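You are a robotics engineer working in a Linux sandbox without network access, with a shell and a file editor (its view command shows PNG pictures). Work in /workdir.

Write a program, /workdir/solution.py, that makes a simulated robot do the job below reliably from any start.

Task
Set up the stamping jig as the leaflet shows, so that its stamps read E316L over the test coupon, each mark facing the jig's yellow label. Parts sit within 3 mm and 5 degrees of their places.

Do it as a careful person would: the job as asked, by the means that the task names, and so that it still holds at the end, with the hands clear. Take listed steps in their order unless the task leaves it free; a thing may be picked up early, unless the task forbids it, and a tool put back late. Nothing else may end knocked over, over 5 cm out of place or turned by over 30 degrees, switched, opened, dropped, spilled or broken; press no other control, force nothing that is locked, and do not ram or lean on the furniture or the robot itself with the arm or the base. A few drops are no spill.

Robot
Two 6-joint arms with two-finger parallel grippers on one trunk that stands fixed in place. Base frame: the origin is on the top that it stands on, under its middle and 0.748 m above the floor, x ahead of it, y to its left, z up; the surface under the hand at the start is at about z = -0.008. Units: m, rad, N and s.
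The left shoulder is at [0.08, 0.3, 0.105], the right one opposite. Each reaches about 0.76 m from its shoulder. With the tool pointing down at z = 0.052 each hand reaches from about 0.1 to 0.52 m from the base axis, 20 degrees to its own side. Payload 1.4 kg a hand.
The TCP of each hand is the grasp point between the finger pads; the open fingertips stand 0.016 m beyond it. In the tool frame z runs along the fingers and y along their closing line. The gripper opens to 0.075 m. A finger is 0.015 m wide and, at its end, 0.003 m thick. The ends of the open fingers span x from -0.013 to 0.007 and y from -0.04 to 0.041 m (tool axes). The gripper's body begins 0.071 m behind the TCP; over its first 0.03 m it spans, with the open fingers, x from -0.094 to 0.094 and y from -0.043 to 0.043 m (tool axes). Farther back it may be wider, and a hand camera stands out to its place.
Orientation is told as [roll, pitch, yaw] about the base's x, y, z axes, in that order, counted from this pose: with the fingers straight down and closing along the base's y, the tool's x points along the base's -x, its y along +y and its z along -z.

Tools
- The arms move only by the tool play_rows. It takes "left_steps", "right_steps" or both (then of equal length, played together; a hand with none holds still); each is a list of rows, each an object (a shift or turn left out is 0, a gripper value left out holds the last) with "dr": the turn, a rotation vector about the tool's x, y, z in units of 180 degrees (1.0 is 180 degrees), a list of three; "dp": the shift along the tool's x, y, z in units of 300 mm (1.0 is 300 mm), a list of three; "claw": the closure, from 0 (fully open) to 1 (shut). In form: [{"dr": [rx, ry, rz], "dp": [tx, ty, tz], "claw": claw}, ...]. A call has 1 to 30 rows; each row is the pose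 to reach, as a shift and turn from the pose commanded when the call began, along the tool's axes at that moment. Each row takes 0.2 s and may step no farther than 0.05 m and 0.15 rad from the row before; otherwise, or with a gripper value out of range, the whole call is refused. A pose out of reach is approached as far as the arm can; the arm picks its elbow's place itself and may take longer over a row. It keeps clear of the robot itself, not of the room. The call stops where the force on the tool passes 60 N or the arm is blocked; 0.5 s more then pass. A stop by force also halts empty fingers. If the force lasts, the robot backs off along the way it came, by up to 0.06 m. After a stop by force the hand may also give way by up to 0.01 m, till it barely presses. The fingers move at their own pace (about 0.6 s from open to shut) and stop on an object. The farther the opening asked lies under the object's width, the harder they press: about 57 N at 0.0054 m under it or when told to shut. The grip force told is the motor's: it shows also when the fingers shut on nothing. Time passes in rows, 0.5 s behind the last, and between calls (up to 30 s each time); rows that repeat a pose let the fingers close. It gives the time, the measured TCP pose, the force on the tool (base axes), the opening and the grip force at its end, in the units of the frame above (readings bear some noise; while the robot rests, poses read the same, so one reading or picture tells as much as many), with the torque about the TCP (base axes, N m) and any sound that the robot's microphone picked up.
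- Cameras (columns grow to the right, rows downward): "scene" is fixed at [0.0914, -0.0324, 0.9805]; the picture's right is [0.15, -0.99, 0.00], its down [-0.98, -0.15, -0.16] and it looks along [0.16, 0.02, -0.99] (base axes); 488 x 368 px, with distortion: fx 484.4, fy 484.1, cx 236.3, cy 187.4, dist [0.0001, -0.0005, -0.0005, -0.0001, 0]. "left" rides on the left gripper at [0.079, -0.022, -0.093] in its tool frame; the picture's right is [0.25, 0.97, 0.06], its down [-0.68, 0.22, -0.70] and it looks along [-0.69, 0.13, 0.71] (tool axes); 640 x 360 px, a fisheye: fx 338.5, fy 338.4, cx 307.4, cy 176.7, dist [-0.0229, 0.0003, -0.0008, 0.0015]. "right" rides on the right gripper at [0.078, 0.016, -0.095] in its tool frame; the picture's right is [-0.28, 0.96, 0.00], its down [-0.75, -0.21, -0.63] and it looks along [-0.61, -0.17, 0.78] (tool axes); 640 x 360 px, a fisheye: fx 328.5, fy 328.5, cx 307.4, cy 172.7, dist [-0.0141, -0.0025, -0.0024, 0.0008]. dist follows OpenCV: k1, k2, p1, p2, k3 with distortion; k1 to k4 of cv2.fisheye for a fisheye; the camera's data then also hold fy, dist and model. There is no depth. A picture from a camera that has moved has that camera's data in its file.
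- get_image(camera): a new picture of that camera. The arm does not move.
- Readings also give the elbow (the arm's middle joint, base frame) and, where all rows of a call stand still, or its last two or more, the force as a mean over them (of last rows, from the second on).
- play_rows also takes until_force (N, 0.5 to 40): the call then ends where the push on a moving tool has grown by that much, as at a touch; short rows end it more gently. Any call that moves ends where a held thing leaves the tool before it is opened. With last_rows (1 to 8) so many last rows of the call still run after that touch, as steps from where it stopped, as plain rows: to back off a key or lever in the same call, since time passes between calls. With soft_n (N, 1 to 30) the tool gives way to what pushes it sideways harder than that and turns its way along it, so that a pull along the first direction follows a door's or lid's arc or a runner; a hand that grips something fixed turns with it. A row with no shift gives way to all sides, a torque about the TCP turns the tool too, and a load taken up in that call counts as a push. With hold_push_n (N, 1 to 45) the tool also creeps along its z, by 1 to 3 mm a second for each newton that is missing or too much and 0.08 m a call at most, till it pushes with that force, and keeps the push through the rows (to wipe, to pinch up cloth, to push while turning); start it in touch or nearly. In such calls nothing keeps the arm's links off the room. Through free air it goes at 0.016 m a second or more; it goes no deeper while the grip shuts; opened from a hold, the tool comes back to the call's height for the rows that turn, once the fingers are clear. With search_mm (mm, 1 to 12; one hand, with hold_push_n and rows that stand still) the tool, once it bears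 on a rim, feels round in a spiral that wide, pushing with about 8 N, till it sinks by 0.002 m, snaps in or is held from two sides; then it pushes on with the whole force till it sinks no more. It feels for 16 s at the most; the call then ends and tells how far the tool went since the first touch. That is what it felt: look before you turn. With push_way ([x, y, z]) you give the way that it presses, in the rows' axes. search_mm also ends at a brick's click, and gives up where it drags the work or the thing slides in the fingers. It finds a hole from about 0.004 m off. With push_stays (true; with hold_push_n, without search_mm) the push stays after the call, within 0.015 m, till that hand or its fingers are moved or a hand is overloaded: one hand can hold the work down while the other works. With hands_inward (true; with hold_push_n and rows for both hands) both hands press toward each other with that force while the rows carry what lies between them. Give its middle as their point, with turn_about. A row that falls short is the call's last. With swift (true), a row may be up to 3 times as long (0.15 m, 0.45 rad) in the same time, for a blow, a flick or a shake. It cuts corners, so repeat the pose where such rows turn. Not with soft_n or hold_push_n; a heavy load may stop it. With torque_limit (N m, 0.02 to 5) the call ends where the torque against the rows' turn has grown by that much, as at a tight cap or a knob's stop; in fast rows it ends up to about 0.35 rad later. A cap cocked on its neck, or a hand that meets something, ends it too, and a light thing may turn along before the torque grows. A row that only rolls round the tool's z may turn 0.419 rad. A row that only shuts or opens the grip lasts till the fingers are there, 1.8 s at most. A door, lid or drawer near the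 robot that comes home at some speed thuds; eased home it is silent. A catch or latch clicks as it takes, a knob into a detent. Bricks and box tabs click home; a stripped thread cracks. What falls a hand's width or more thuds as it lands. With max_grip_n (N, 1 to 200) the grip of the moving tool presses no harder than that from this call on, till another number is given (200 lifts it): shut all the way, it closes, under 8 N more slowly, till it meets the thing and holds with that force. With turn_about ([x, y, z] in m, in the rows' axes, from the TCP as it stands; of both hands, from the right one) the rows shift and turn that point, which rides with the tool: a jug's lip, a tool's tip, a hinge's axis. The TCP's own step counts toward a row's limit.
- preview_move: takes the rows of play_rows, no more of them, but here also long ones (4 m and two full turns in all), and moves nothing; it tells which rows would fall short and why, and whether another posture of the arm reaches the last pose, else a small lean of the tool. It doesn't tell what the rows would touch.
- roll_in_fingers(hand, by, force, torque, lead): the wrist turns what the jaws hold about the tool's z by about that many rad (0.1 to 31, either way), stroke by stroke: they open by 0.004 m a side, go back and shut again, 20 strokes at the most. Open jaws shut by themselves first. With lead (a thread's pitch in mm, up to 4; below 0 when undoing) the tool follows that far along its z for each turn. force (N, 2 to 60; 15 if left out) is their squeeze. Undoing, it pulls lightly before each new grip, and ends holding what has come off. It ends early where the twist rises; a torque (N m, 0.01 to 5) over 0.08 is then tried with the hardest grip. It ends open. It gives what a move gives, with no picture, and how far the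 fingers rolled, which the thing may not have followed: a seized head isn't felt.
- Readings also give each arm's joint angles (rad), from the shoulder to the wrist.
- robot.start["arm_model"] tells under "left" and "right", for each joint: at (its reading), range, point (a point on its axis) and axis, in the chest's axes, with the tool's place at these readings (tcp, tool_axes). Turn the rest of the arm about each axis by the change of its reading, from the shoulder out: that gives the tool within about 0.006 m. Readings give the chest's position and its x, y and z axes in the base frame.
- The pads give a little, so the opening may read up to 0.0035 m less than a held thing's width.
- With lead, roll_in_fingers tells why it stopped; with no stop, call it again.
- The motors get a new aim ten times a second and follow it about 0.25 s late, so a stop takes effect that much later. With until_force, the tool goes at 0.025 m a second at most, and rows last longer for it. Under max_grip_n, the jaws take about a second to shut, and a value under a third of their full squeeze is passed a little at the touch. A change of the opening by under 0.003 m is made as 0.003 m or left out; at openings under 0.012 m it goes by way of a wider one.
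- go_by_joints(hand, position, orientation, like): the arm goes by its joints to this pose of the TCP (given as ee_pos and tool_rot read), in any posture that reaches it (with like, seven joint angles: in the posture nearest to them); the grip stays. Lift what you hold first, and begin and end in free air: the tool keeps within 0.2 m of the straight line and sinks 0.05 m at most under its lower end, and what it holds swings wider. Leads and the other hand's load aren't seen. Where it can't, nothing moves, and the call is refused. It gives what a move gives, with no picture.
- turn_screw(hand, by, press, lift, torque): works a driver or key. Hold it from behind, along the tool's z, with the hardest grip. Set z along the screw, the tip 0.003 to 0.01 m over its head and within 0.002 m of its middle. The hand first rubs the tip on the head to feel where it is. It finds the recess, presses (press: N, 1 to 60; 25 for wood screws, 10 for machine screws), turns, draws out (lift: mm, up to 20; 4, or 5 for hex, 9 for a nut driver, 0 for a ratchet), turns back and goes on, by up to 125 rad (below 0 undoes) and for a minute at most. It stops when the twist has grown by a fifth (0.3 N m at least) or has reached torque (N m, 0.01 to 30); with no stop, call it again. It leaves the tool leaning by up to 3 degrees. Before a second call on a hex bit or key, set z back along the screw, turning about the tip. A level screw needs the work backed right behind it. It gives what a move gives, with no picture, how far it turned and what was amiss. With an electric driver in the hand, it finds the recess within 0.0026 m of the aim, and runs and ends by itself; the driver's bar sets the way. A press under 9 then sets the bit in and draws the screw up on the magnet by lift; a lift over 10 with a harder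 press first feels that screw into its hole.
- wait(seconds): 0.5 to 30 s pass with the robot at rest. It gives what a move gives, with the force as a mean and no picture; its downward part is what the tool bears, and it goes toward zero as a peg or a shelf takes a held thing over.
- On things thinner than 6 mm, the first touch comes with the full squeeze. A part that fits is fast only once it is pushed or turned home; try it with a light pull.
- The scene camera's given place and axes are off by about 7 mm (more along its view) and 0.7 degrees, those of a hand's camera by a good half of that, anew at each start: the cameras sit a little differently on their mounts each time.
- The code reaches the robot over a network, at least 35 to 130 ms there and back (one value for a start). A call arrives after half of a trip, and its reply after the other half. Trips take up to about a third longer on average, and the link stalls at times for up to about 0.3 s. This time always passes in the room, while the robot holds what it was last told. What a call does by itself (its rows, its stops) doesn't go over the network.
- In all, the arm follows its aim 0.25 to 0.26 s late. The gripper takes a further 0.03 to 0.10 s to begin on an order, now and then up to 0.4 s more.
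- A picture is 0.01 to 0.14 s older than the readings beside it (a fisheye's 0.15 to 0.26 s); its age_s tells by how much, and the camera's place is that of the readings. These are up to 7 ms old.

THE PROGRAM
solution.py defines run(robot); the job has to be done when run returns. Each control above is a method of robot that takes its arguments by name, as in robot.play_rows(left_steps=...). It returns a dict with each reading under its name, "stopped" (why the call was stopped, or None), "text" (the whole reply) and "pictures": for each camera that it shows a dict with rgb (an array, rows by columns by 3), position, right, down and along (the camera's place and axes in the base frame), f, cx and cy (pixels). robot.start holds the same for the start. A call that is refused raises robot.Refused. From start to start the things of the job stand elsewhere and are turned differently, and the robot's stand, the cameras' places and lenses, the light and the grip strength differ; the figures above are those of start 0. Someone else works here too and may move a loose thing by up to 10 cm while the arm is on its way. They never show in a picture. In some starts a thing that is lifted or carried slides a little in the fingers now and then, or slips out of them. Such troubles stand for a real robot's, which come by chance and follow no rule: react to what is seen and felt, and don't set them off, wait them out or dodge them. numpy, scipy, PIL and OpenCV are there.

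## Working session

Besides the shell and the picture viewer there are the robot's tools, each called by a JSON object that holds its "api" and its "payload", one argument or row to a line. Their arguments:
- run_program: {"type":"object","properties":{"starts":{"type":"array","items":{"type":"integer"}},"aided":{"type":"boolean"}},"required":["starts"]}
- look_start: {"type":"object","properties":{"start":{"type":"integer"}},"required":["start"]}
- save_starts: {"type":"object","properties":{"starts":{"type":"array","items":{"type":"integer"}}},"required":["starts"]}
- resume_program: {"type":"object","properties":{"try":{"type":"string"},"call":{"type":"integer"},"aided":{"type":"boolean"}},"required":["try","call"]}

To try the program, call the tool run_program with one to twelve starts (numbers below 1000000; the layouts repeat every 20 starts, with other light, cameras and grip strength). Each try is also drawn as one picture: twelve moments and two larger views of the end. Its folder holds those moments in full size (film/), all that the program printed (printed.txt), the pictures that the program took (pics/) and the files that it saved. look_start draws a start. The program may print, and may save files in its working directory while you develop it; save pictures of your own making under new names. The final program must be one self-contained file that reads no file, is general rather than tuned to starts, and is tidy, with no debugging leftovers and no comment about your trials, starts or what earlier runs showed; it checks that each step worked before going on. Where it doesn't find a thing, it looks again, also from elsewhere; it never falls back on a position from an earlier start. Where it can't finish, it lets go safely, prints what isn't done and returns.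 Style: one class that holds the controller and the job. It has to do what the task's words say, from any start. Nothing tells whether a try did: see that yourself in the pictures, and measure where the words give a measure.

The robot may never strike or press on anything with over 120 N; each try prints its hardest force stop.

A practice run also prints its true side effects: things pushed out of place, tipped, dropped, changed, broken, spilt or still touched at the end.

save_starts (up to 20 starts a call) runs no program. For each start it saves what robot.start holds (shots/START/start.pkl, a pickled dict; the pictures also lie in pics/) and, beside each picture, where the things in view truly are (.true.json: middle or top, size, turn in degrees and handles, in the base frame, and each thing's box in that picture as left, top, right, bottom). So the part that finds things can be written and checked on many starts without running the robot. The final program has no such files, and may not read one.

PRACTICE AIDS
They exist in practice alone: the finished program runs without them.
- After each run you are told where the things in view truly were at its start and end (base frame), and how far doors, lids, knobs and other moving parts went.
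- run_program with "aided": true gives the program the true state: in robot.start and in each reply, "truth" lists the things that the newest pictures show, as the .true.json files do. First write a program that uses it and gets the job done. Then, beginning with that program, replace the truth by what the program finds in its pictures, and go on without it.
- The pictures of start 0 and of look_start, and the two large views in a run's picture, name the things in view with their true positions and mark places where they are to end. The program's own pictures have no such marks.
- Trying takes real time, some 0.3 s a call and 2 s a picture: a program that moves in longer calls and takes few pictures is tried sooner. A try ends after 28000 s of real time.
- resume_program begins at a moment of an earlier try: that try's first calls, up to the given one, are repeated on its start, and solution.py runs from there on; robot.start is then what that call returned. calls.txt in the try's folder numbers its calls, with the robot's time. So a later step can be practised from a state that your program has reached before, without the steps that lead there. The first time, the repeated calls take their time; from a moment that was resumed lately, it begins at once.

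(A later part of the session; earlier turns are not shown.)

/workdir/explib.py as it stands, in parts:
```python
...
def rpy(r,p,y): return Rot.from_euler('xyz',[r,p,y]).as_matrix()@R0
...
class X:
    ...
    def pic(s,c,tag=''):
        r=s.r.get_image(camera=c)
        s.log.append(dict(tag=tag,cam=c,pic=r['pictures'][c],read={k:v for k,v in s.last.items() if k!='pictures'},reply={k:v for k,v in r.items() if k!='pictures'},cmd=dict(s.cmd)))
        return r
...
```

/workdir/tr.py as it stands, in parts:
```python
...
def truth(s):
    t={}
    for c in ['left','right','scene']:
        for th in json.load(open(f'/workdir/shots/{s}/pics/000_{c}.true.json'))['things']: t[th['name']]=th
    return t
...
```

View /workdir/tmp/a.png

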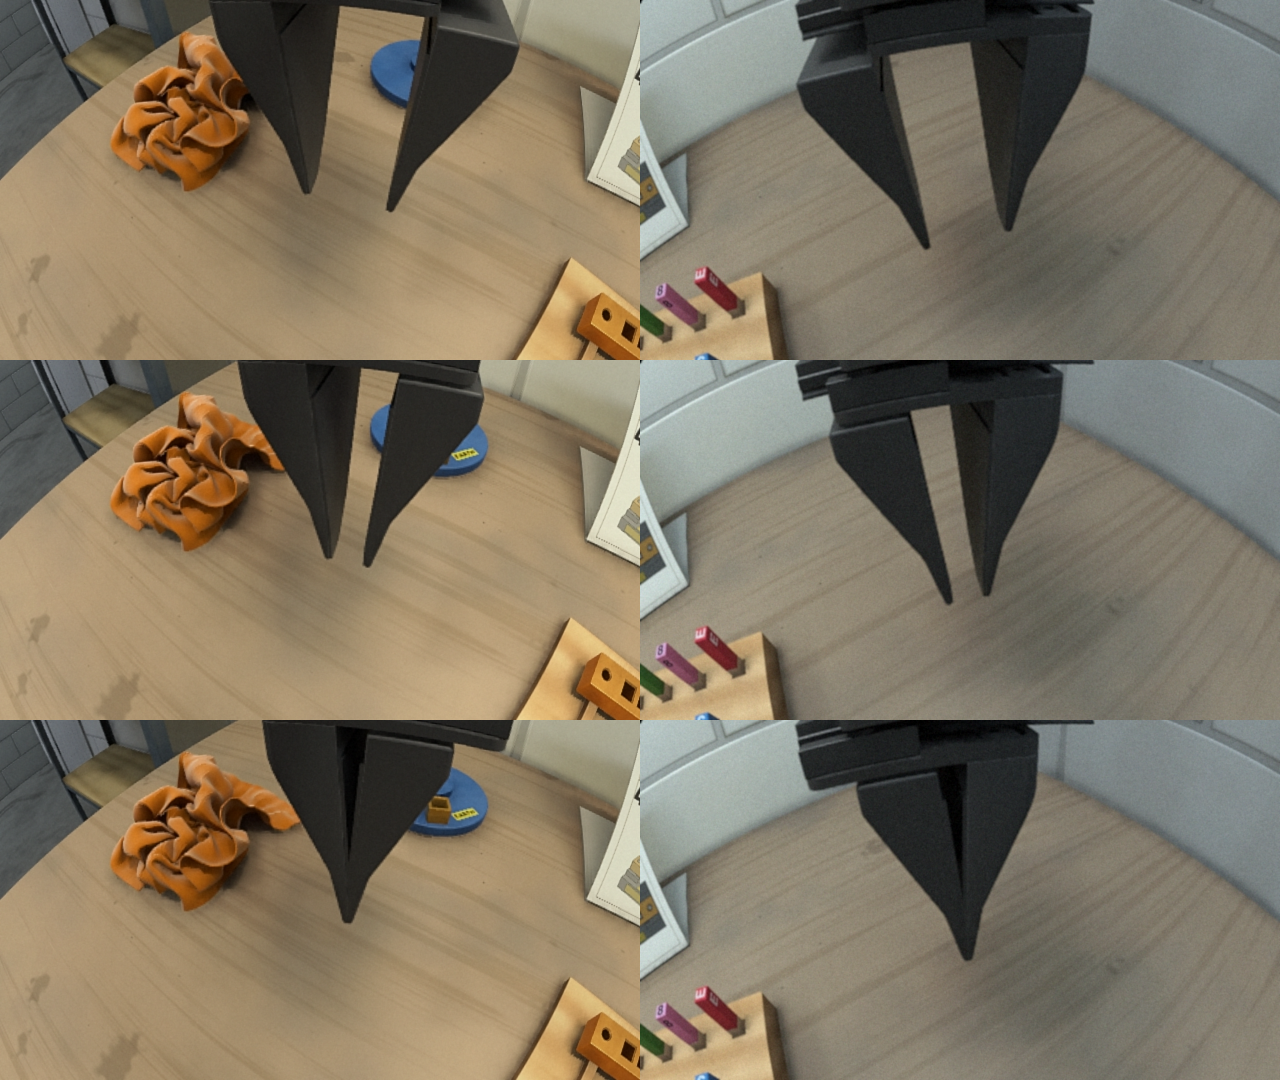

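```bash
cd /workdir; cat > vis.py <<'E'
import numpy as np, cv2
from types import SimpleNamespace as NS
from scipy.spatial.transform import Rotation as Rot
def rv(w): return Rot.from_rotvec(w).as_matrix()
def frame(p=(0,0,0),R=None):
    T=np.eye(4); T[:3,3]=p
    if R is not None: T[:3,:3]=R
    return T
def upright(x,y,z,yaw): return frame((x,y,z),rv([0,0,yaw]))
def twist(v): return frame(v[:3],rv(v[3:6]))
def untwist(T): return np.r_[T[:3,3],Rot.from_matrix(T[:3,:3]).as_rotvec()]
def inv(T): return frame(-T[:3,:3].T@T[:3,3],T[:3,:3].T)
def apply(T,P): return P@T[:3,:3].T+T[:3,3]
def cam_pose(pic): return frame(pic['position'],Rot.from_matrix(np.array([pic['right'],pic['down'],pic['along']]).T).as_matrix())
def project(pic,P):
    x,y,z=P[...,0],P[...,1],P[...,2]; k=pic.get('dist',np.zeros(5))
    if pic.get('model')=='fisheye':
        r=np.hypot(x,y)+1e-12; t=np.arctan2(r,z); t2=t*t
        g=t*(1+t2*(k[0]+t2*(k[1]+t2*(k[2]+t2*k[3]))))/r; u,v=x*g,y*g
    else:
        z=np.maximum(z,1e-3); x,y=x/z,y/z; r2=x*x+y*y; g=1+r2*(k[0]+r2*(k[1]+r2*k[4]))
        u=x*g+2*k[2]*x*y+k[3]*(r2+2*x*x); v=y*g+k[2]*(r2+2*y*y)+2*k[3]*x*y
    return np.stack([pic['f']*u+pic['cx'],pic.get('fy',pic['f'])*v+pic['cy']],-1)
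def tpose(t,foot=True):
    c=t['centre']; return upright(c[0],c[1],t['foot_top_z'][0] if foot else c[2],np.radians(t['yaw']))
E
python3 - <<'E'
import pickle,cv2,numpy as np,sys
sys.path.insert(0,'/workdir')
from vis import *; from tr import *
def crops(name,tag,n,w,h,off=(0,0,0)):
    out=[]
    for s in(0,2,5,9):
        t=truth(s)
        for e in pickle.load(open(f'/workdir/runs/005_start{s}/log.pkl','rb')):
            if e['tag']!=tag: continue
            P=apply(inv(cam_pose(e['pic'])),np.array(t[name]['centre'])); u=project(e['pic'],P)
            if 60<u[1]<200: out.append((np.linalg.norm(P),cv2.getRectSubPix(np.ascontiguousarray(e['pic']['rgb'][:,:,::-1]),(w,h),(float(u[0]),float(max(u[1],h/2))))[::-1,::-1]))
    out.sort(key=lambda a:a[0]); print([round(o[0],3) for o in out[:n]])
    return [cv2.resize(o[1],None,fx=2.2,fy=2.2,interpolation=cv2.INTER_CUBIC) for o in out[:n]]
a=crops('stamping jig base','stamping jig base',4,350,200); a=[(255*(i/255.)**0.7).astype(np.uint8) for i in a]
a+=crops('guide bar','guide board',2,350,200)
cv2.imwrite('/workdir/tmp/a.png',np.vstack([np.hstack(a[i:i+2]) for i in range(0,6,2)]))
E
```

```text
[np.float64(0.205), np.float64(0.207), np.float64(0.207), np.float64(0.208)]
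[np.float64(0.205), np.float64(0.218)]
```

View /workdir/tmp/a.png

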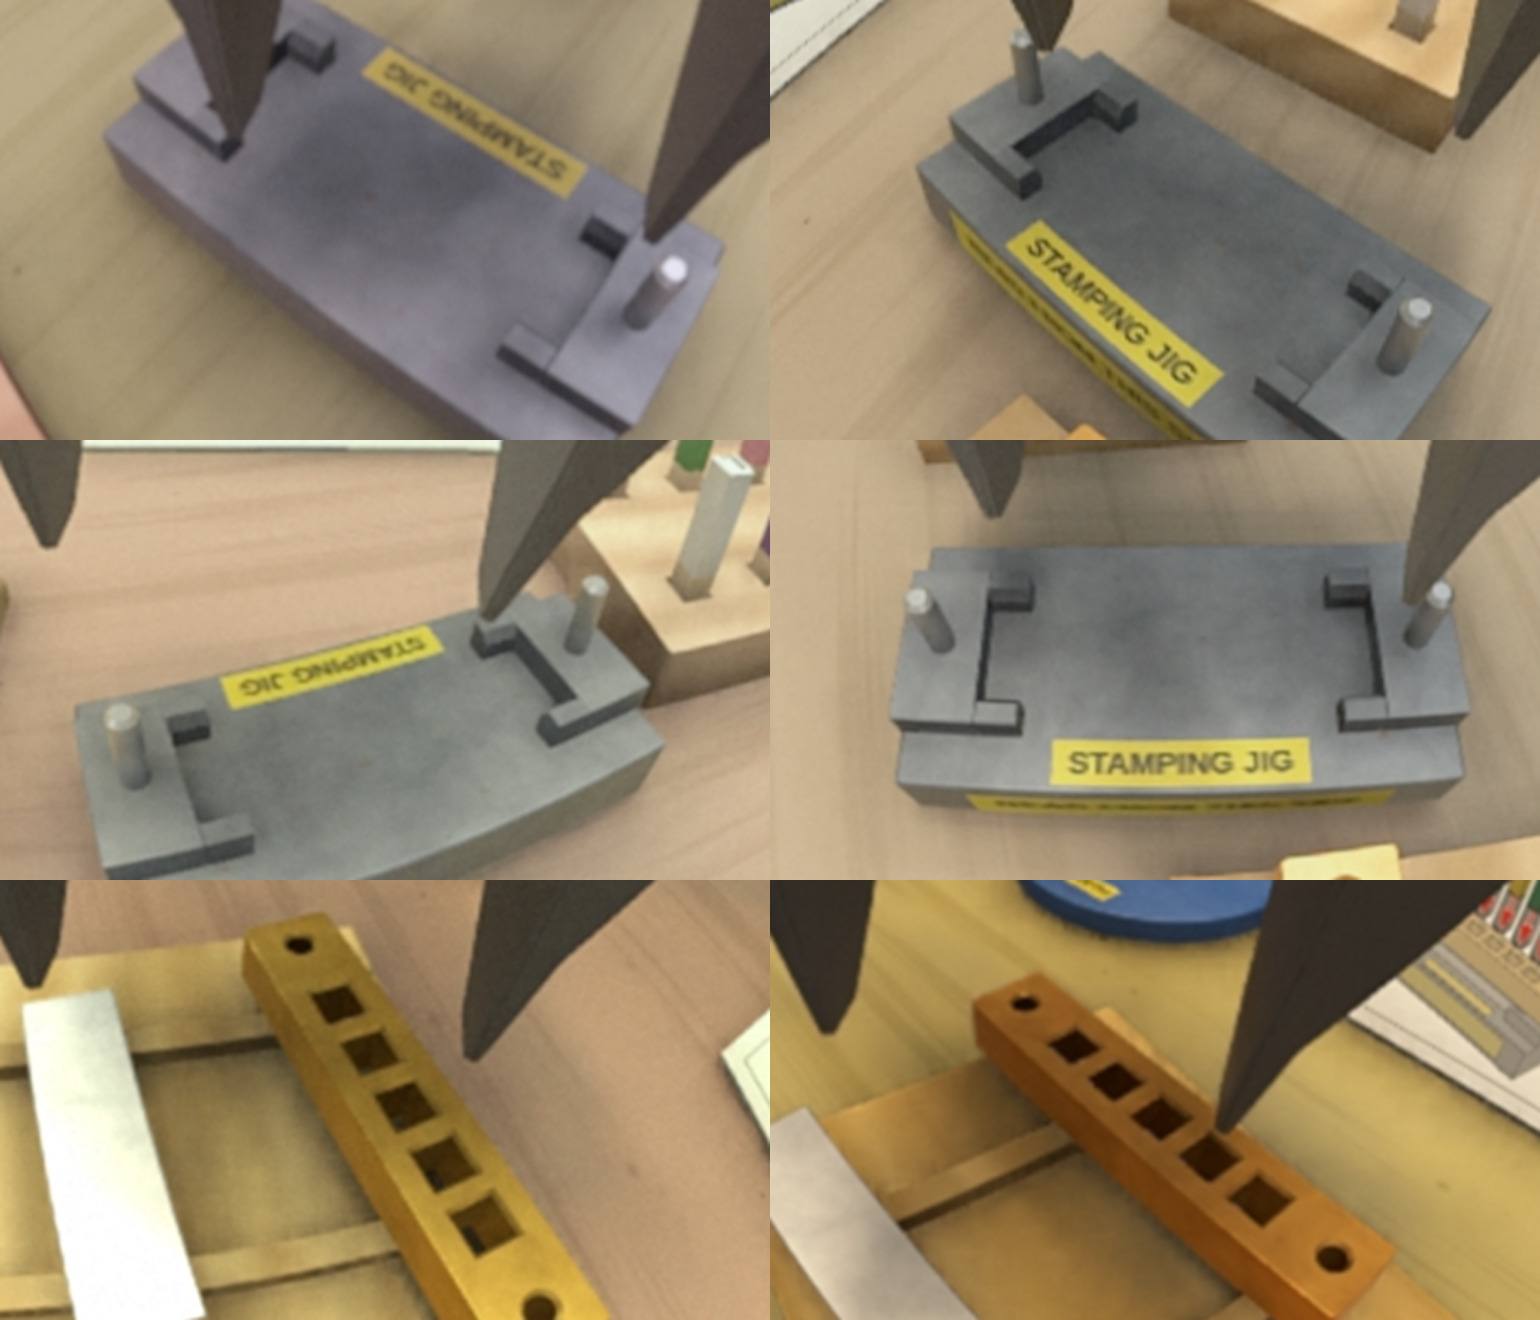

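```bash
cd /workdir; cat >> vis.py <<'E'

def box_edges(lo,hi,foot=True):
    (a,b,c),(d,e,f)=lo,hi; ring=[(a,b),(d,b),(d,e),(a,e)]
    out=[]
    for i in range(4):
        p,q=ring[i],ring[(i+1)%4]
        out+=[((*p,f),(*q,f)),((*p,c),(*p,f))]
        if foot: out.append(((*p,c),(*q,c)))
    return out
def loop(pts): return [(pts[i-1],pts[i]) for i in range(len(pts))]
def rect(x0,x1,y0,y1,z): return loop([(x0,y0,z),(x1,y0,z),(x1,y1,z),(x0,y1,z)])
def ring(x,y,z,r,n=8):
    r=r/np.cos(np.pi/n)
    return loop([(x+r*np.cos(a),y+r*np.sin(a),z) for a in (np.arange(n)+.5)*2*np.pi/n])
def chop(edges,counts=None,step=7):
    E=np.array(edges,float)
    if counts is None: counts=np.maximum(1,np.round(np.linalg.norm(E[:,1]-E[:,0],axis=1)/step)).astype(int)
    out=[]
    for (a,b),n in zip(E,counts):
        u=np.linspace(0,1,n+1)[:,None]; P=a+(b-a)*u; out.append(np.stack([P[:-1],P[1:]],1))
    return np.concatenate(out),counts
def hidden(P,eye,boxes,eps=0.15):
    B=np.array(boxes,float); lo=B.min(1)+eps; hi=B.max(1)-eps
    d=(eye-P)[:,None]; d=np.where(abs(d)<1e-9,1e-9,d)
    a=(lo-P[:,None])/d; b=(hi-P[:,None])/d
    return (np.maximum(np.minimum(a,b).max(2),0)<np.minimum(np.maximum(a,b).min(2),1)).any(1)
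def profiles(img,A,B,reach):
    t=B-A; L=np.linalg.norm(t,axis=1); n=np.stack([-t[:,1],t[:,0]],1)/np.maximum(L,1e-6)[:,None]
    d=np.arange(-reach-1,reach+1.01,0.5)
    G=(A[:,None,None]+t[:,None,None]*np.array([.2,.35,.5,.65,.8])[None,:,None,None]+n[:,None,None]*d[None,None,:,None]).astype(np.float32)
    V=cv2.remap(img,G.reshape(-1,len(d),2),None,cv2.INTER_CUBIC,borderMode=cv2.BORDER_REPLICATE).reshape(len(A),5,len(d),3).mean(1)
    g=np.linalg.norm(V[:,2:]-V[:,:-2],axis=2)/(V[:,1:-1,0]+40)*140
    return n,d[1:-1],g
def feat(rgb):
    f=cv2.GaussianBlur(rgb.astype(np.float32),(0,0),0.7)
    return f@np.array([[1/3,1/3,1/3],[1,-1,0],[.5,.5,-1]],np.float32).T
def peaks(d,g,K=4,floor=2.0):
    a,b,c=g[:,:-2],g[:,1:-1],g[:,2:]
    s=np.where((b>a)&(b>=c)&(b>floor),b,0); pos=d[1:-1]+0.25*(a-c)/np.minimum(a-2*b+c,-1e-6)
    i=np.argsort(-s,1)[:,:K]
    return np.take_along_axis(pos,i,1),np.take_along_axis(s,i,1)
def fit(pic,img,free,T,model,reaches=(14,7,4,3),prior=None):
    """T: model (mm) -> camera"""
    T0=T
    for reach in reaches:
        eye=inv(T)[:3,3]; S,boxes=model(eye); M=S.mean(1)
        A,B=project(pic,apply(T,S[:,0])),project(pic,apply(T,S[:,1])); U=project(pic,apply(T,M))
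        ok=~hidden(M,eye,boxes)&(np.linalg.norm(A-B,axis=1)>1.5)&(cv2.remap(free,U[None].astype(np.float32),None,cv2.INTER_NEAREST)[0]>0)
        if ok.sum()<12: return None
        idx=np.nonzero(ok)[0]; M,A,B,U=M[ok],A[ok],B[ok],U[ok]; o=U-(A+B)/2
        n,d,g=profiles(img,A+o,B+o,reach); pos,st=peaks(d,g)
        st=st/(st+6)
        for sig in np.geomspace(reach*0.6,max(0.7,reach/6),5):
            u=project(pic,apply(T,M)); r=pos-((u-U)*n).sum(1)[:,None]
            w=st/(1+(r/sig)**2)**2; k=w.argmax(1); I=np.arange(len(k)); w,r=w[I,k],r[I,k]
            h=np.array([.01]*3+[1e-4]*3)
            J=np.stack([((project(pic,apply(T@twist(np.eye(6)[j]*h[j]),M))-u)*n).sum(1)/h[j] for j in range(6)],1)
            H=J.T@(J*w[:,None]); Pm=np.diag([1/15**2]*3+[1/0.05**2]*3)*sig**2
            T=T@twist(np.linalg.solve(H+Pm,J.T@(w*r)-Pm@untwist(inv(T0)@T)))
    return NS(T=T,idx=idx,n=n,target=U+n*pos[I,k][:,None],w=w,r=r,H=H,score=w.mean(),A=A,B=B)
def shift_search(pic,img,free,T,model,R=45,top=4):
    eye=inv(T)[:3,3]; S,boxes=model(eye); M=S.mean(1); ok=~hidden(M,eye,boxes)
    A,B=project(pic,apply(T,S[ok,0])),project(pic,apply(T,S[ok,1])); U=((A+B)/2).round().astype(int)
    ang=np.round(np.arctan2(*(B-A).T[::-1])/np.pi*8).astype(int)%8
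    gx,gy=cv2.Sobel(img,-1,1,0)/8,cv2.Sobel(img,-1,0,1)/8; k=140/(img[...,0]+40)
    acc=np.zeros((2*R+1,2*R+1),np.float32); H,W=free.shape; pad=2*R
    for a in range(8):
        c,s=np.cos(a*np.pi/8),np.sin(a*np.pi/8)
        g=np.maximum(0,np.linalg.norm(-s*gx+c*gy,axis=2)-1.5*np.linalg.norm(c*gx+s*gy,axis=2))*k; g=g*g/(g*g+36)
        g=cv2.GaussianBlur(cv2.dilate(g.astype(np.float32),np.ones((3,3))),(0,0),1.5); g[free==0]=0.3
        g=cv2.copyMakeBorder(g,pad,pad,pad,pad,cv2.BORDER_CONSTANT,value=0.3)
        for x,y in U[ang==a]:
            if -R<=x<W+R and -R<=y<H+R: acc+=g[y+R:y+3*R+1,x+R:x+3*R+1]
    ys,xs=np.nonzero(acc==cv2.dilate(acc,np.ones((7,7)))); o=np.argsort(-acc[ys,xs])[:top]
    c=T[:3,3]; u=project(pic,c); J=np.stack([(project(pic,rv(np.eye(3)[j]*1e-4)@c)-u)/1e-4 for j in range(3)],1)
    return [frame(R=rv(np.linalg.pinv(J)@[xs[i]-R,ys[i]-R]))@T for i in o]
def draw(pic,res,sc=2,im=None):
    if im is None: im=cv2.resize(np.ascontiguousarray(pic['rgb'][:,:,::-1]),None,fx=sc,fy=sc,interpolation=cv2.INTER_CUBIC)
    for a,b,w in zip(res.A,res.B,res.w):
        a,b=a+(b-a)*.2,a+(b-a)*.8
        cv2.line(im,tuple((((a+.5)*sc-.5)*16).astype(int).tolist()),tuple((((b+.5)*sc-.5)*16).astype(int).tolist()),(0,255,0) if w>0.15 else (0,0,255),1,cv2.LINE_AA,4)
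    return im
E
cat > models0.py <<'E'
from vis import *
JIG=dict(W=40,H=29,px0=56,px1=80,py=22,pz=39,cx=43,cy0=16,cy1=22,cz=36,pinx=68,pinr=4,pint=3,pinz=65,lx=35,ly0=-38,ly1=-26,fx=62,fz0=4,fz1=25)
BAR=dict(W=15,H=20,pitch=20,hole=6.8,hz=19,pinx=68,pinr=4.6,pz=19)
BLOCK=dict(W=65,H=30,px=45,py=35,hole=7.2,sw=6,top=84)
CNT={}
def jig(p):
    p=NS(**p)
    def m(eye):
        boxes=[((-80,-p.W,0),(80,p.W,p.H))]; E=box_edges(*boxes[0])
        for s in(-1,1):
            b=((s*p.px0,-p.py,p.H),(s*p.px1,p.py,p.pz)); boxes.append(b); E+=box_edges(*b)
            for t in(-1,1):
                b=((s*p.cx,t*p.cy0,p.H),(s*p.px0,t*p.cy1,p.cz)); boxes.append(b); E+=box_edges(*b)
            d=eye[:2]-[s*p.pinx,0]; n=np.array([-d[1],d[0],0])/np.linalg.norm(d)*p.pinr
            for t in(-1,1): E.append((n*t+[s*p.pinx,0,p.pz+1],n*t+[s*p.pinx,0,62]))
            E+=ring(s*p.pinx,0,p.pinz,p.pint,6)
            boxes.append(((s*p.pinx-2.7,-2.7,p.pz),(s*p.pinx+2.7,2.7,64)))
        E+=rect(-p.lx,p.lx,p.ly0,p.ly1,p.H)
        E+=loop([(-p.fx,-p.W,p.fz0),(p.fx,-p.W,p.fz0),(p.fx,-p.W,p.fz1),(-p.fx,-p.W,p.fz1)])
        S,CNT['j']=chop(E,CNT.get('j')); return S,boxes
    return m
def bar(p):
    p=NS(**p)
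    boxes=[((-79,-p.W,0),(79,p.W,p.H))]; E=box_edges(*boxes[0])
    for i in range(-2,3): E+=rect(i*p.pitch-p.hole,i*p.pitch+p.hole,-p.hole,p.hole,p.H)
    for s in(-1,1): E+=ring(s*p.pinx,0,p.H,p.pinr)
    S,CNT['b']=chop(E,CNT.get('b'))
    return lambda eye:(S,boxes)
def block(p):
    p=NS(**p)
    boxes=[((-95,-p.W,0),(95,p.W,p.H))]; E=box_edges(*boxes[0])
    for i in(-1.5,-.5,.5,1.5):
        for j in(-1,1):
            x,y=i*p.px,j*p.py
            E+=rect(x-p.hole,x+p.hole,y-p.hole,y+p.hole,p.H)
            b=((x-p.sw,y-p.sw,p.H),(x+p.sw,y+p.sw,p.top)); boxes.append(b); E+=box_edges(*b,foot=False)
    S,CNT['k']=chop(E,CNT.get('k'))
    return lambda eye:(S,boxes)
def finger_free(pic,Ttool_cam,opening):
    free=np.ones(pic['rgb'].shape[:2],np.uint8); C=inv(Ttool_cam)
    for s in(-1,1):
        P=np.array([(x,s*(opening*500+y),z) for x,y,z in [(3,-1,18),(3,4,18),(-8,-1,18),(8,26,-60),(8,26,-72),(8,-1,-72),(-70,-1,-72),(-70,26,-72)]])/1000
        cv2.fillConvexPoly(free,cv2.convexHull(project(pic,apply(C,P)).astype(np.int32)),0)
    free=cv2.erode(free,np.ones((25,25))); free[:3]=0;free[-3:]=0;free[:,:3]=0;free[:,-3:]=0
    return free
E
cat > fitall.py <<'E'
import pickle,sys
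from models0 import *; from tr import *; from explib import rpy
out=[]
for run,s in [a.split(':') for a in sys.argv[1:]]:
    s=int(s); t=truth(s%20); sc=(t['stamping jig base']['size'][0]+t['stamp block']['size'][0]+t['guide bar']['size'][0]+t['stamp block']['size'][1]+t['test coupon']['size'][0])/(.16+.19+.158+.13+.11)
    for i,e in enumerate(pickle.load(open(f'runs/{run}_start{s}/log.pkl','rb'))):
        if e['cam']=='scene' or e['tag']=='claw': continue
        h=e['cam']; pic=e['pic']; C=cam_pose(pic); tool=frame(e['read'][h+'_ee_pos'],rpy(*e['read'][h+'_tool_rot']))
        free=finger_free(pic,inv(tool)@C,e['read'][h+'_opening']); img=feat(pic['rgb'])
        name={'guide board':'guide bar'}.get(e['tag'],e['tag'])
        model={'guide bar':bar(BAR),'stamping jig base':jig(JIG),'stamp block':block(BLOCK)}[name]
        T=inv(C)@tpose(t[name]); T[:3,3]*=1000/sc
        rs=[fit(pic,img,free,T1,model) for T1 in shift_search(pic,img,free,T,model)]
        rs=[r for r in rs if r]
        if not rs: continue
        r=max(rs,key=lambda r:r.w.sum()/(len(r.w)+30))
        out.append(NS(s=s,i=i,h=h,name=name,pic=pic,res=r,sc=sc,tool=tool,C=C,obj=tpose(t[name]),free=free,q=np.array(e['read'][h+'_joint angles'])[[0,1,3,4,5,6]],cmd=e['cmd'][h]))
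    print(s,sc,' '.join(f'{o.name[-3:]}{o.res.score:.2f}' for o in out if o.s==s))
pickle.dump(out,open('tmp/fits.pkl','wb'))
E
time python3 fitall.py 005:0 005:2 005:5 005:9
cat > showfit.py <<'E'
import pickle,sys
from vis import *
F=pickle.load(open('tmp/fits.pkl','rb'))
ims=[]
for name,n in(('stamping jig base',2),('guide bar',2),('stamp block',2)):
    for o in sorted([o for o in F if o.name==name],key=lambda o:-o.res.w.sum()/np.linalg.norm(o.res.T[:3,3]))[:n]:
        im=draw(o.pic,o.res,2.5); c=(o.res.A.min(0)+o.res.A.max(0))/2*2.5
        ims.append(cv2.getRectSubPix(im,(780,440),(float(c[0]),float(c[1])))[::-1,::-1])
cv2.imwrite('tmp/a.png',np.vstack([np.hstack(ims[i:i+2]) for i in range(0,len(ims),2)]))
E
python3 showfit.py
```

```text
0 0.9625668449197861 bar0.45 bar0.44 bar0.51 bar0.67 bar0.65 bar0.49 bar0.48 ase0.30 ase0.33 ase0.33 ase0.29 ase0.38 ase0.31 ase0.28 ase0.31 ase0.34 ock0.37 ock0.37 ock0.36 ock0.39 ock0.30 ock0.36 ock0.38 ock0.38 ase0.29 ase0.27 ase0.26 ase0.35 ase0.27 ase0.21
2 0.9786096256684492 bar0.49 bar0.44 bar0.50 bar0.51 bar0.46 bar0.48 bar0.50 ase0.29 ase0.29 ase0.31 ase0.30 ase0.30 ase0.30 ase0.34 ase0.32 ase0.32 ock0.50 ock0.50 ock0.49 ock0.50 ock0.45 ock0.47 ock0.49 ock0.51 ase0.45 ase0.33 ase0.38 ase0.28 ase0.29 ase0.27
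5 1.0628342245989306 bar0.11 bar0.11 bar0.11 bar0.11 bar0.12 bar0.11 bar0.11 ase0.12 ase0.10 ase0.11 ase0.22 ase0.20 ase0.18 ase0.10 ase0.10 ase0.11 ock0.47 ock0.50 ock0.44 ock0.49 ock0.53 ock0.49 ock0.49 ock0.53 ase0.36 ase0.33 ase0.33 ase0.34 ase0.36 ase0.33
9 0.9558823529411764 bar0.52 bar0.48 bar0.47 bar0.52 bar0.52 bar0.47 bar0.53 ase0.24 ase0.38 ase0.37 ase0.33 ase0.29 ase0.31 ase0.37 ase0.33 ase0.27 ock0.40 ock0.39 ock0.39 ock0.41 ock0.42 ock0.39 ock0.40 ock0.39 ase0.24 ase0.15 ase0.33 ase0.32 ase0.30 ase0.36
real	0m20.056s
user	0m17.:00s
sys	0m2.272s
```

View /workdir/tmp/a.png

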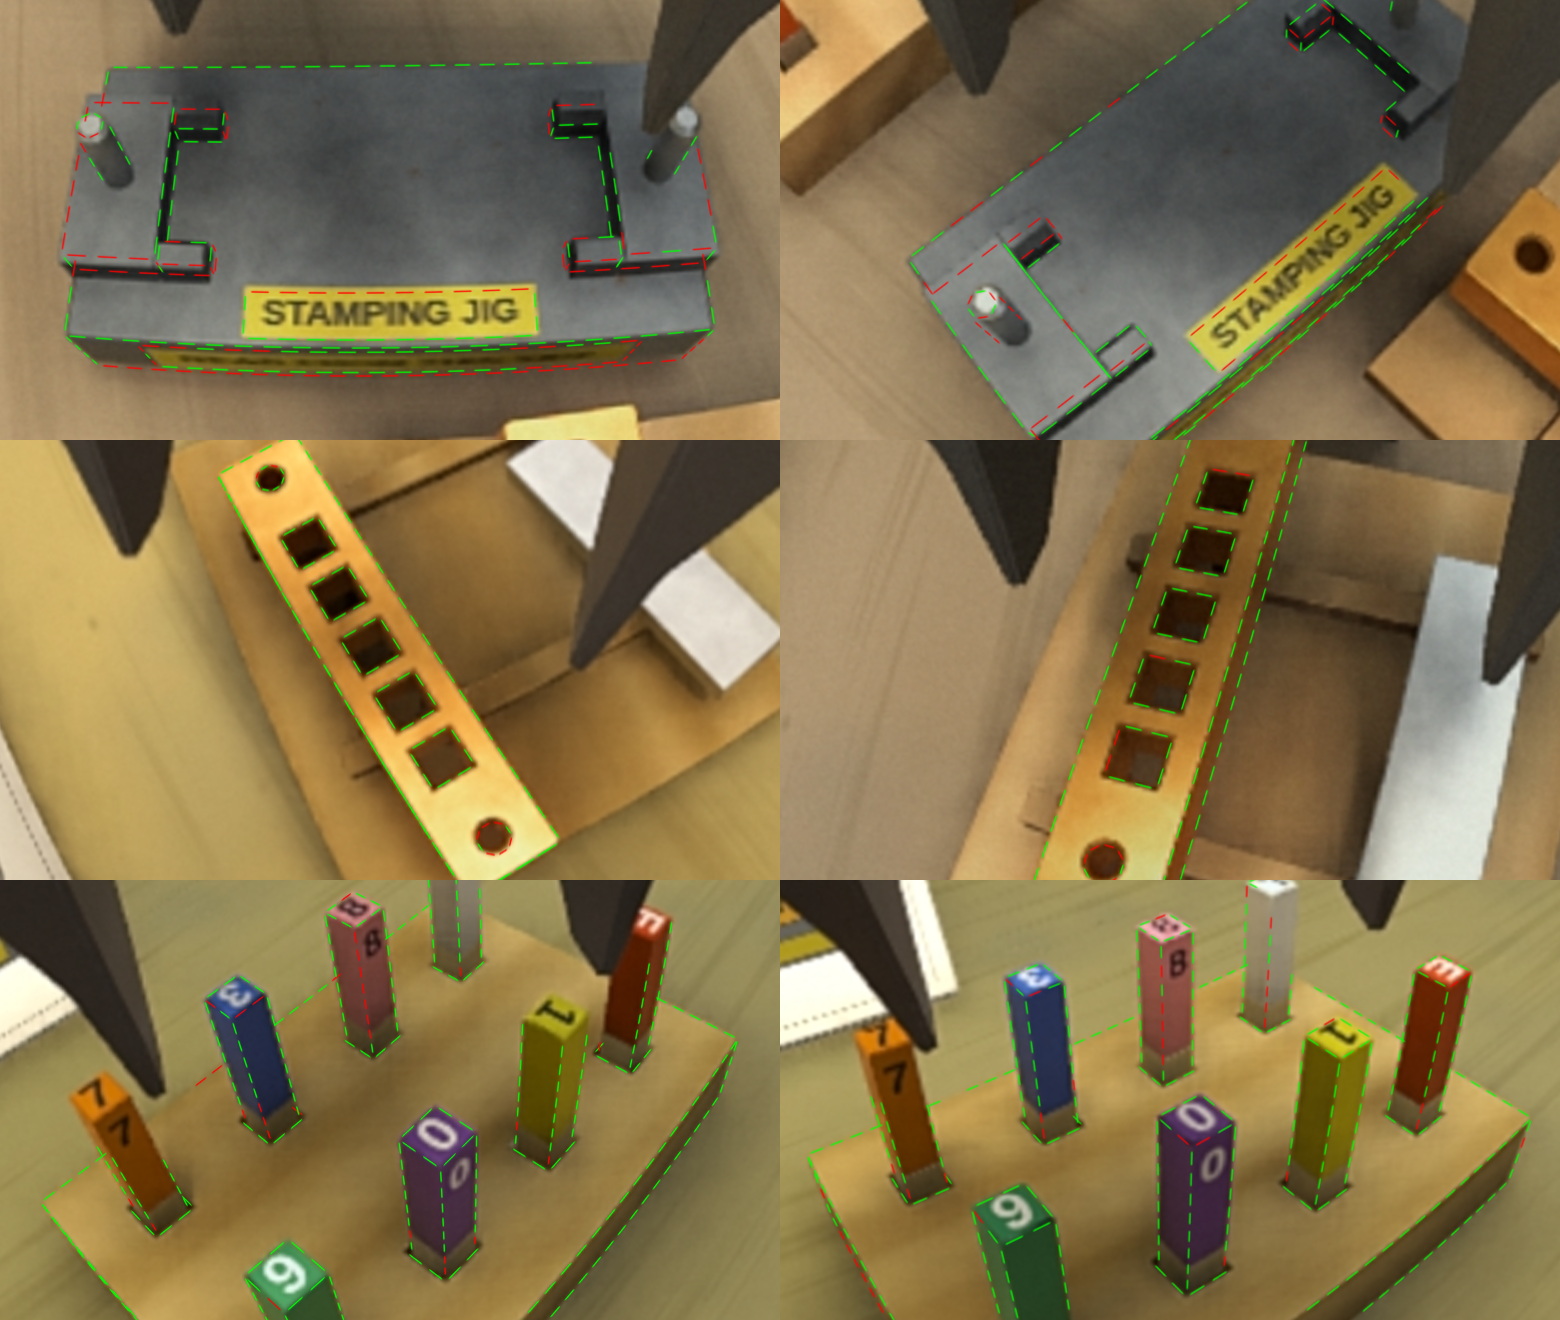

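```bash
cd /workdir; sed -i 's/R=45,top=4/R=80,top=5/' vis.py; sed -i 's/py=22,pz=39,cx=43,cy0=16,cy1=22/py=24,pz=39,cx=44,cy0=16,cy1=24/; s/ly0=-38,ly1=-26/ly0=-38,ly1=-25/' models0.py; python3 fitall.py 005:0 005:2 005:5 005:9
cat > bundle.py <<'E'
import pickle,sys
from models0 import *
F=pickle.load(open('tmp/fits.pkl','rb'))
def bundle(name,make,P,thr,fixed=()):
    V=[o for o in F if o.name==name and o.res.score>thr and len(o.res.w)>60]
    keys=[k for k in P if k not in fixed]; P=dict(P)
    for o in V: o.img=feat(o.pic['rgb'])
    for it,reach in enumerate([7,6,5,4,4,3,3,3,3,3]):
        Hs=np.eye(len(keys))*1.0; gs=np.zeros(len(keys)); sc=[]
        ms=[make({**P,k:P[k]+0.01}) for k in keys]; m0=make(P)
        for o in V:
            r=o.res=fit(o.pic,o.img,o.free,o.res.T,m0,(reach,)); T=r.T; eye=inv(T)[:3,3]; sc.append(r.score)
            M=m0(eye)[0].mean(1)[r.idx]; u=project(o.pic,apply(T,M)); e=((r.target-u)*r.n).sum(1)
            h=np.array([.01]*3+[1e-4]*3)
            J=np.stack([((project(o.pic,apply(T@twist(np.eye(6)[j]*h[j]),M))-u)*r.n).sum(1)/h[j] for j in range(6)],1)
            K=np.stack([((project(o.pic,apply(T,m(eye)[0].mean(1)[r.idx]))-u)*r.n).sum(1)/0.01 for m in ms],1)
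            w=np.sqrt(r.w); J*=w[:,None]; K*=w[:,None]; e*=w
            K-=J@np.linalg.lstsq(J,K,rcond=None)[0]; Hs+=K.T@K; gs+=K.T@e
        d=np.linalg.solve(Hs,gs)
        for k,x in zip(keys,d): P[k]+=1.4*x
    sd=np.sqrt(np.diag(np.linalg.inv(Hs)))*0.5
    print(name,len(V),np.mean(sc).round(3),', '.join(f'{k}={P[k]:.2f}' for k in keys),'\n  sd',sd.round(2))
    for o in V: del o.img
bundle('stamping jig base',jig,JIG,0.2)
bundle('guide bar',bar,BAR,0.3,('hz','pz'))
bundle('stamp block',block,BLOCK,0.3)
pickle.dump(F,open('tmp/fits.pkl','wb'))
E
time python3 bundle.py
```

```text
0 0.9625668449197861 bar0.45 bar0.44 bar0.51 bar0.67 bar0.65 bar0.49 bar0.48 ase0.36 ase0.42 ase0.39 ase0.39 ase0.44 ase0.33 ase0.40 ase0.36 ase0.39 ock0.37 ock0.37 ock0.36 ock0.39 ock0.30 ock0.36 ock0.38 ock0.38 ase0.32 ase0.30 ase0.28 ase0.36 ase0.29 ase0.21
2 0.9786096256684492 bar0.49 bar0.44 bar0.50 bar0.51 bar0.46 bar0.48 bar0.50 ase0.34 ase0.31 ase0.34 ase0.37 ase0.38 ase0.36 ase0.43 ase0.35 ase0.37 ock0.50 ock0.50 ock0.49 ock0.50 ock0.45 ock0.47 ock0.49 ock0.51 ase0.51 ase0.44 ase0.26 ase0.44 ase0.27 ase0.25
5 1.0628342245989306 bar0.11 bar0.11 bar0.12 bar0.12 bar0.18 bar0.14 bar0.11 ase0.20 ase0.10 ase0.10 ase0.34 ase0.22 ase0.16 ase0.11 ase0.12 ase0.12 ock0.47 ock0.50 ock0.44 ock0.49 ock0.53 ock0.49 ock0.49 ock0.53 ase0.38 ase0.39 ase0.39 ase0.48 ase0.41 ase0.35
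9 0.9558823529411764 bar0.52 bar0.48 bar0.47 bar0.52 bar0.52 bar0.47 bar0.53 ase0.25 ase0.45 ase0.40 ase0.35 ase0.31 ase0.29 ase0.41 ase0.38 ase0.28 ock0.40 ock0.39 ock0.39 ock0.41 ock0.42 ock0.39 ock0.40 ock0.39 ase0.33 ase0.36 ase0.39 ase0.39 ase0.38 ase0.40
stamping jig base 53 0.458 W=40.13, H=24.48, px0=56.57, px1=81.10, py=24.02, pz=34.45, cx=44.49, cy0=16.19, cy1=23.87, cz=33.79, pinx=67.82, pinr=3.82, pint=2.55, pinz=61.74, lx=35.68, ly0=-38.18, ly1=-24.48, fx=61.28, fz0=0.20, fz1=19.38 
  sd [0.03 0.12 0.04 0.06 0.03 0.13 0.04 0.03 0.03 0.14 0.05 0.03 0.5  0.5
 0.04 0.04 0.03 0.12 0.17 0.15]
guide bar 21 0.554 W=14.89, H=19.75, pitch=20.08, hole=6.35, pinx=67.28, pinr=3.82 
  sd [0.03 0.11 0.03 0.02 0.07 0.04]
stamp block 32 0.476 W=65.00, H=28.64, px=45.00, py=35.00, hole=7.47, sw=5.85, top=82.26 
  sd [0.03 0.16 0.02 0.02 0.02 0.01 0.16]
real	0m17.555s
user	0m17.612s
sys	0m0.120s
```

```bash
cd /workdir; cat > t1.py <<'E'
import pickle
from models0 import *
F=pickle.load(open('tmp/fits.pkl','rb'))
ims=[]
for o in [o for o in F if o.s==5 and o.h=='left'][1::4]:
    T=inv(o.C)@o.obj; T[:3,3]*=1000/o.sc
    S,_=(bar(BAR) if o.name=='guide bar' else jig(JIG))(inv(T)[:3,3])
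    r=NS(A=project(o.pic,apply(T,S[:,0])),B=project(o.pic,apply(T,S[:,1])),w=np.ones(len(S)))
    ims.append(draw(o.pic,r,1)[::-1,::-1])
cv2.imwrite('tmp/a.png',np.vstack([np.hstack(ims[i:i+2]) for i in range(0,len(ims),2)]))
for o in F:
    if o.res.score>0.3 and o.name!='guide bar' and o.i%2:
        T=o.res.T.copy(); T[:3,3]*=o.sc/1000
        dz=0.0045*o.sc if 'jig' in o.name else 0.0013
        Ct=o.obj@inv(T); tool=Ct@inv(o.C)@o.tool
        print(o.s,o.h[0],o.name[-5:],o.q.round(2),((tool[:3,3]-o.tool[:3,3])*1e3).round(1),np.degrees(Rot.from_matrix(tool[:3,:3]@o.tool[:3,:3].T).as_rotvec()).round(1))
E
python3 t1.py
```

```text
0 l  base [1.   0.34 1.29 1.44 1.59 0.47] [-0.6  2.2  2. ] [ 2.2 -3.1  0.2]
0 l  base [ 0.92  0.22  1.57  1.28  1.29 -1.2 ] [2.  5.8 4. ] [ 2.5 -2.  -0.1]
0 l  base [0.89 0.3  1.44 1.38 1.4  1.16] [3.5 4.4 3.1] [ 1.9 -1.5 -0.1]
0 l  base [0.98 0.34 1.37 1.47 1.52 0.1 ] [1.8 1.  3.4] [ 2.  -2.9  0.5]
0 r block [ 0.7  -0.01  1.79  1.33  1.96  1.7 ] [ 6.1 -1.8  0.4] [-1.6 -1.4 -3.3]
0 r block [ 0.74 -0.01  1.66  1.47  1.78  1.44] [ 5.1 -1.6 -0.4] [-1.9 -1.1 -3.5]
0 r block [ 0.66  0.08  1.8   1.37  1.76 -1.09] [-5.  -9.2  3.9] [-1.7 -0.6 -3.6]
0 r block [0.53 0.11 1.61 1.34 1.74 1.08] [2.1 0.5 0.1] [-1.7 -0.4 -3.5]
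0 r  base [1.15 0.25 1.44 1.28 1.7  0.65] [-3.4 -5.9 -4.9] [-0.9 -1.4 -4.3]
0 r  base [ 0.98  0.36  1.38  1.32  1.49 -0.27] [ -5.3 -10.5  -0.7] [-2.3 -0.3 -4.2]
0 r  base [ 1.04  0.22  1.45  1.24  1.54 -0.08] [ -4.7 -10.7  -2.8] [-1.9  0.  -4.5]
2 l  base [1.02 0.18 1.56 1.4  1.84 1.87] [ -5.2  -2.9 -10.4] [-0.1 -1.8 -0.7]
2 l  base [0.88 0.03 1.81 1.17 1.76 0.52] [ 0.  -1.8 -8.1] [-0.3 -2.  -1.1]
2 l  base [0.97 0.18 1.49 1.46 1.88 1.21] [-4.8 -0.9 -8.6] [-0.7 -2.2 -1.4]
2 l  base [ 0.84  0.18  1.58  1.37  1.39 -1.85] [ -1.9 -12.8  -7.4] [-0.7 -1.3 -1.3]
2 r block [0.56 0.16 1.48 1.48 1.58 0.66] [12.8 -2.8 -3. ] [0.1 0.8 3.8]
2 r block [0.6  0.01 1.74 1.32 1.64 0.17] [11.8  4.1 -2.6] [-0.3  1.   3.8]
2 r block [ 0.67 -0.    1.87  1.23  1.78 -1.91] [-11.1   5.1  -7.8] [-0.8  2.2  3.7]
2 r block [ 0.36 -0.    1.69  1.38  1.36 -1.03] [ 0.9 14.3 -1.8] [0.2 0.1 4. ]
2 r  base [ 1.03  0.57  1.07  1.37  1.6  -0.51] [ 3.1  8.9 -6.3] [-1.5  1.4  4.2]
2 r  base [1.15 0.38 1.36 1.22 1.71 0.52] [10.3  1.7 -4.8] [-1.8  0.4  4.2]
5 l  base [0.97 0.06 1.79 1.18 1.6  0.42] [-8.7  5.4 -0.7] [-0.3  1.5  7.8]
5 r block [ 0.51 -0.04  1.85  1.34  1.44 -1.49] [-3.4  0.5 -4.4] [-1.5 -2.4  0.2]
5 r block [ 0.66  0.14  1.61  1.48  1.76 -1.42] [-2.7  2.2 -2.8] [-0.6 -2.8  0.2]
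5 r block [ 0.58 -0.18  1.9   1.1   1.79  0.52] [ 2.3  5.4 -3.1] [-1.3 -2.4 -0.4]
5 r block [ 0.79 -0.    1.68  1.4   1.83  0.97] [ 3.6  6.3 -5.3] [-1.1 -2.5  0.1]
5 r  base [1.26 0.32 1.37 1.26 1.78 0.65] [-2.2  7.7 -8.9] [ 0.4 -2.8  0.7]
5 r  base [ 1.22  0.46  1.17  1.39  1.6  -0.55] [-6.6  4.5 -8.8] [ 0.4 -3.   0.9]
5 r  base [ 1.28  0.5   1.12  1.5   1.59 -1.23] [-3.1  1.5 -8.4] [ 0.9 -2.4  0.8]
9 l  base [0.93 0.12 1.63 1.08 1.7  0.55] [ 3.1  7.  -2.5] [ 2.7 -0.9 -2.6]
9 l  base [ 0.78  0.22  1.44  1.31  1.29 -0.84] [ 21.7 -17.2  27.8] [-8.1 -5.4  0.7]
9 l  base [ 0.83  0.3   1.45  1.21  1.49 -0.02] [ 4.1  5.7 -2.1] [ 1.1 -1.  -3.1]
9 l  base [ 0.98  0.42  1.35  1.38  1.58 -1.  ] [ 8.1  0.2 -0.7] [ 1.   0.2 -3.2]
9 r block [ 0.61  0.14  1.69  1.43  1.62 -0.07] [ 4.9 -6.   0.5] [-0.2 -0.1  3.3]
9 r block [ 0.51 -0.02  1.8   1.32  1.64  0.25] [-0.  -7.2  0.7] [-1.1  0.1  3.2]
9 r block [0.49 0.08 1.66 1.46 1.64 1.76] [-6.3 -0.4 -0.9] [-1.6  0.3  3.4]
9 r block [ 0.57 -0.    1.83  1.33  1.66  0.3 ] [ 0.6 -8.   0.8] [-0.8 -0.2  3.6]
9 r  base [0.95 0.53 1.09 1.39 1.67 0.08] [ 3.6 -9.5 -1.8] [-1.5 -0.9  2.9]
9 r  base [0.9  0.36 1.31 1.46 1.76 1.85] [-8.2 -1.7 -3.5] [-3.   0.1  3.4]
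9 r  base [1.02 0.37 1.29 1.22 1.85 0.59] [-3.7 -9.7 -3.3] [-2.3 -0.8  3.9]
```

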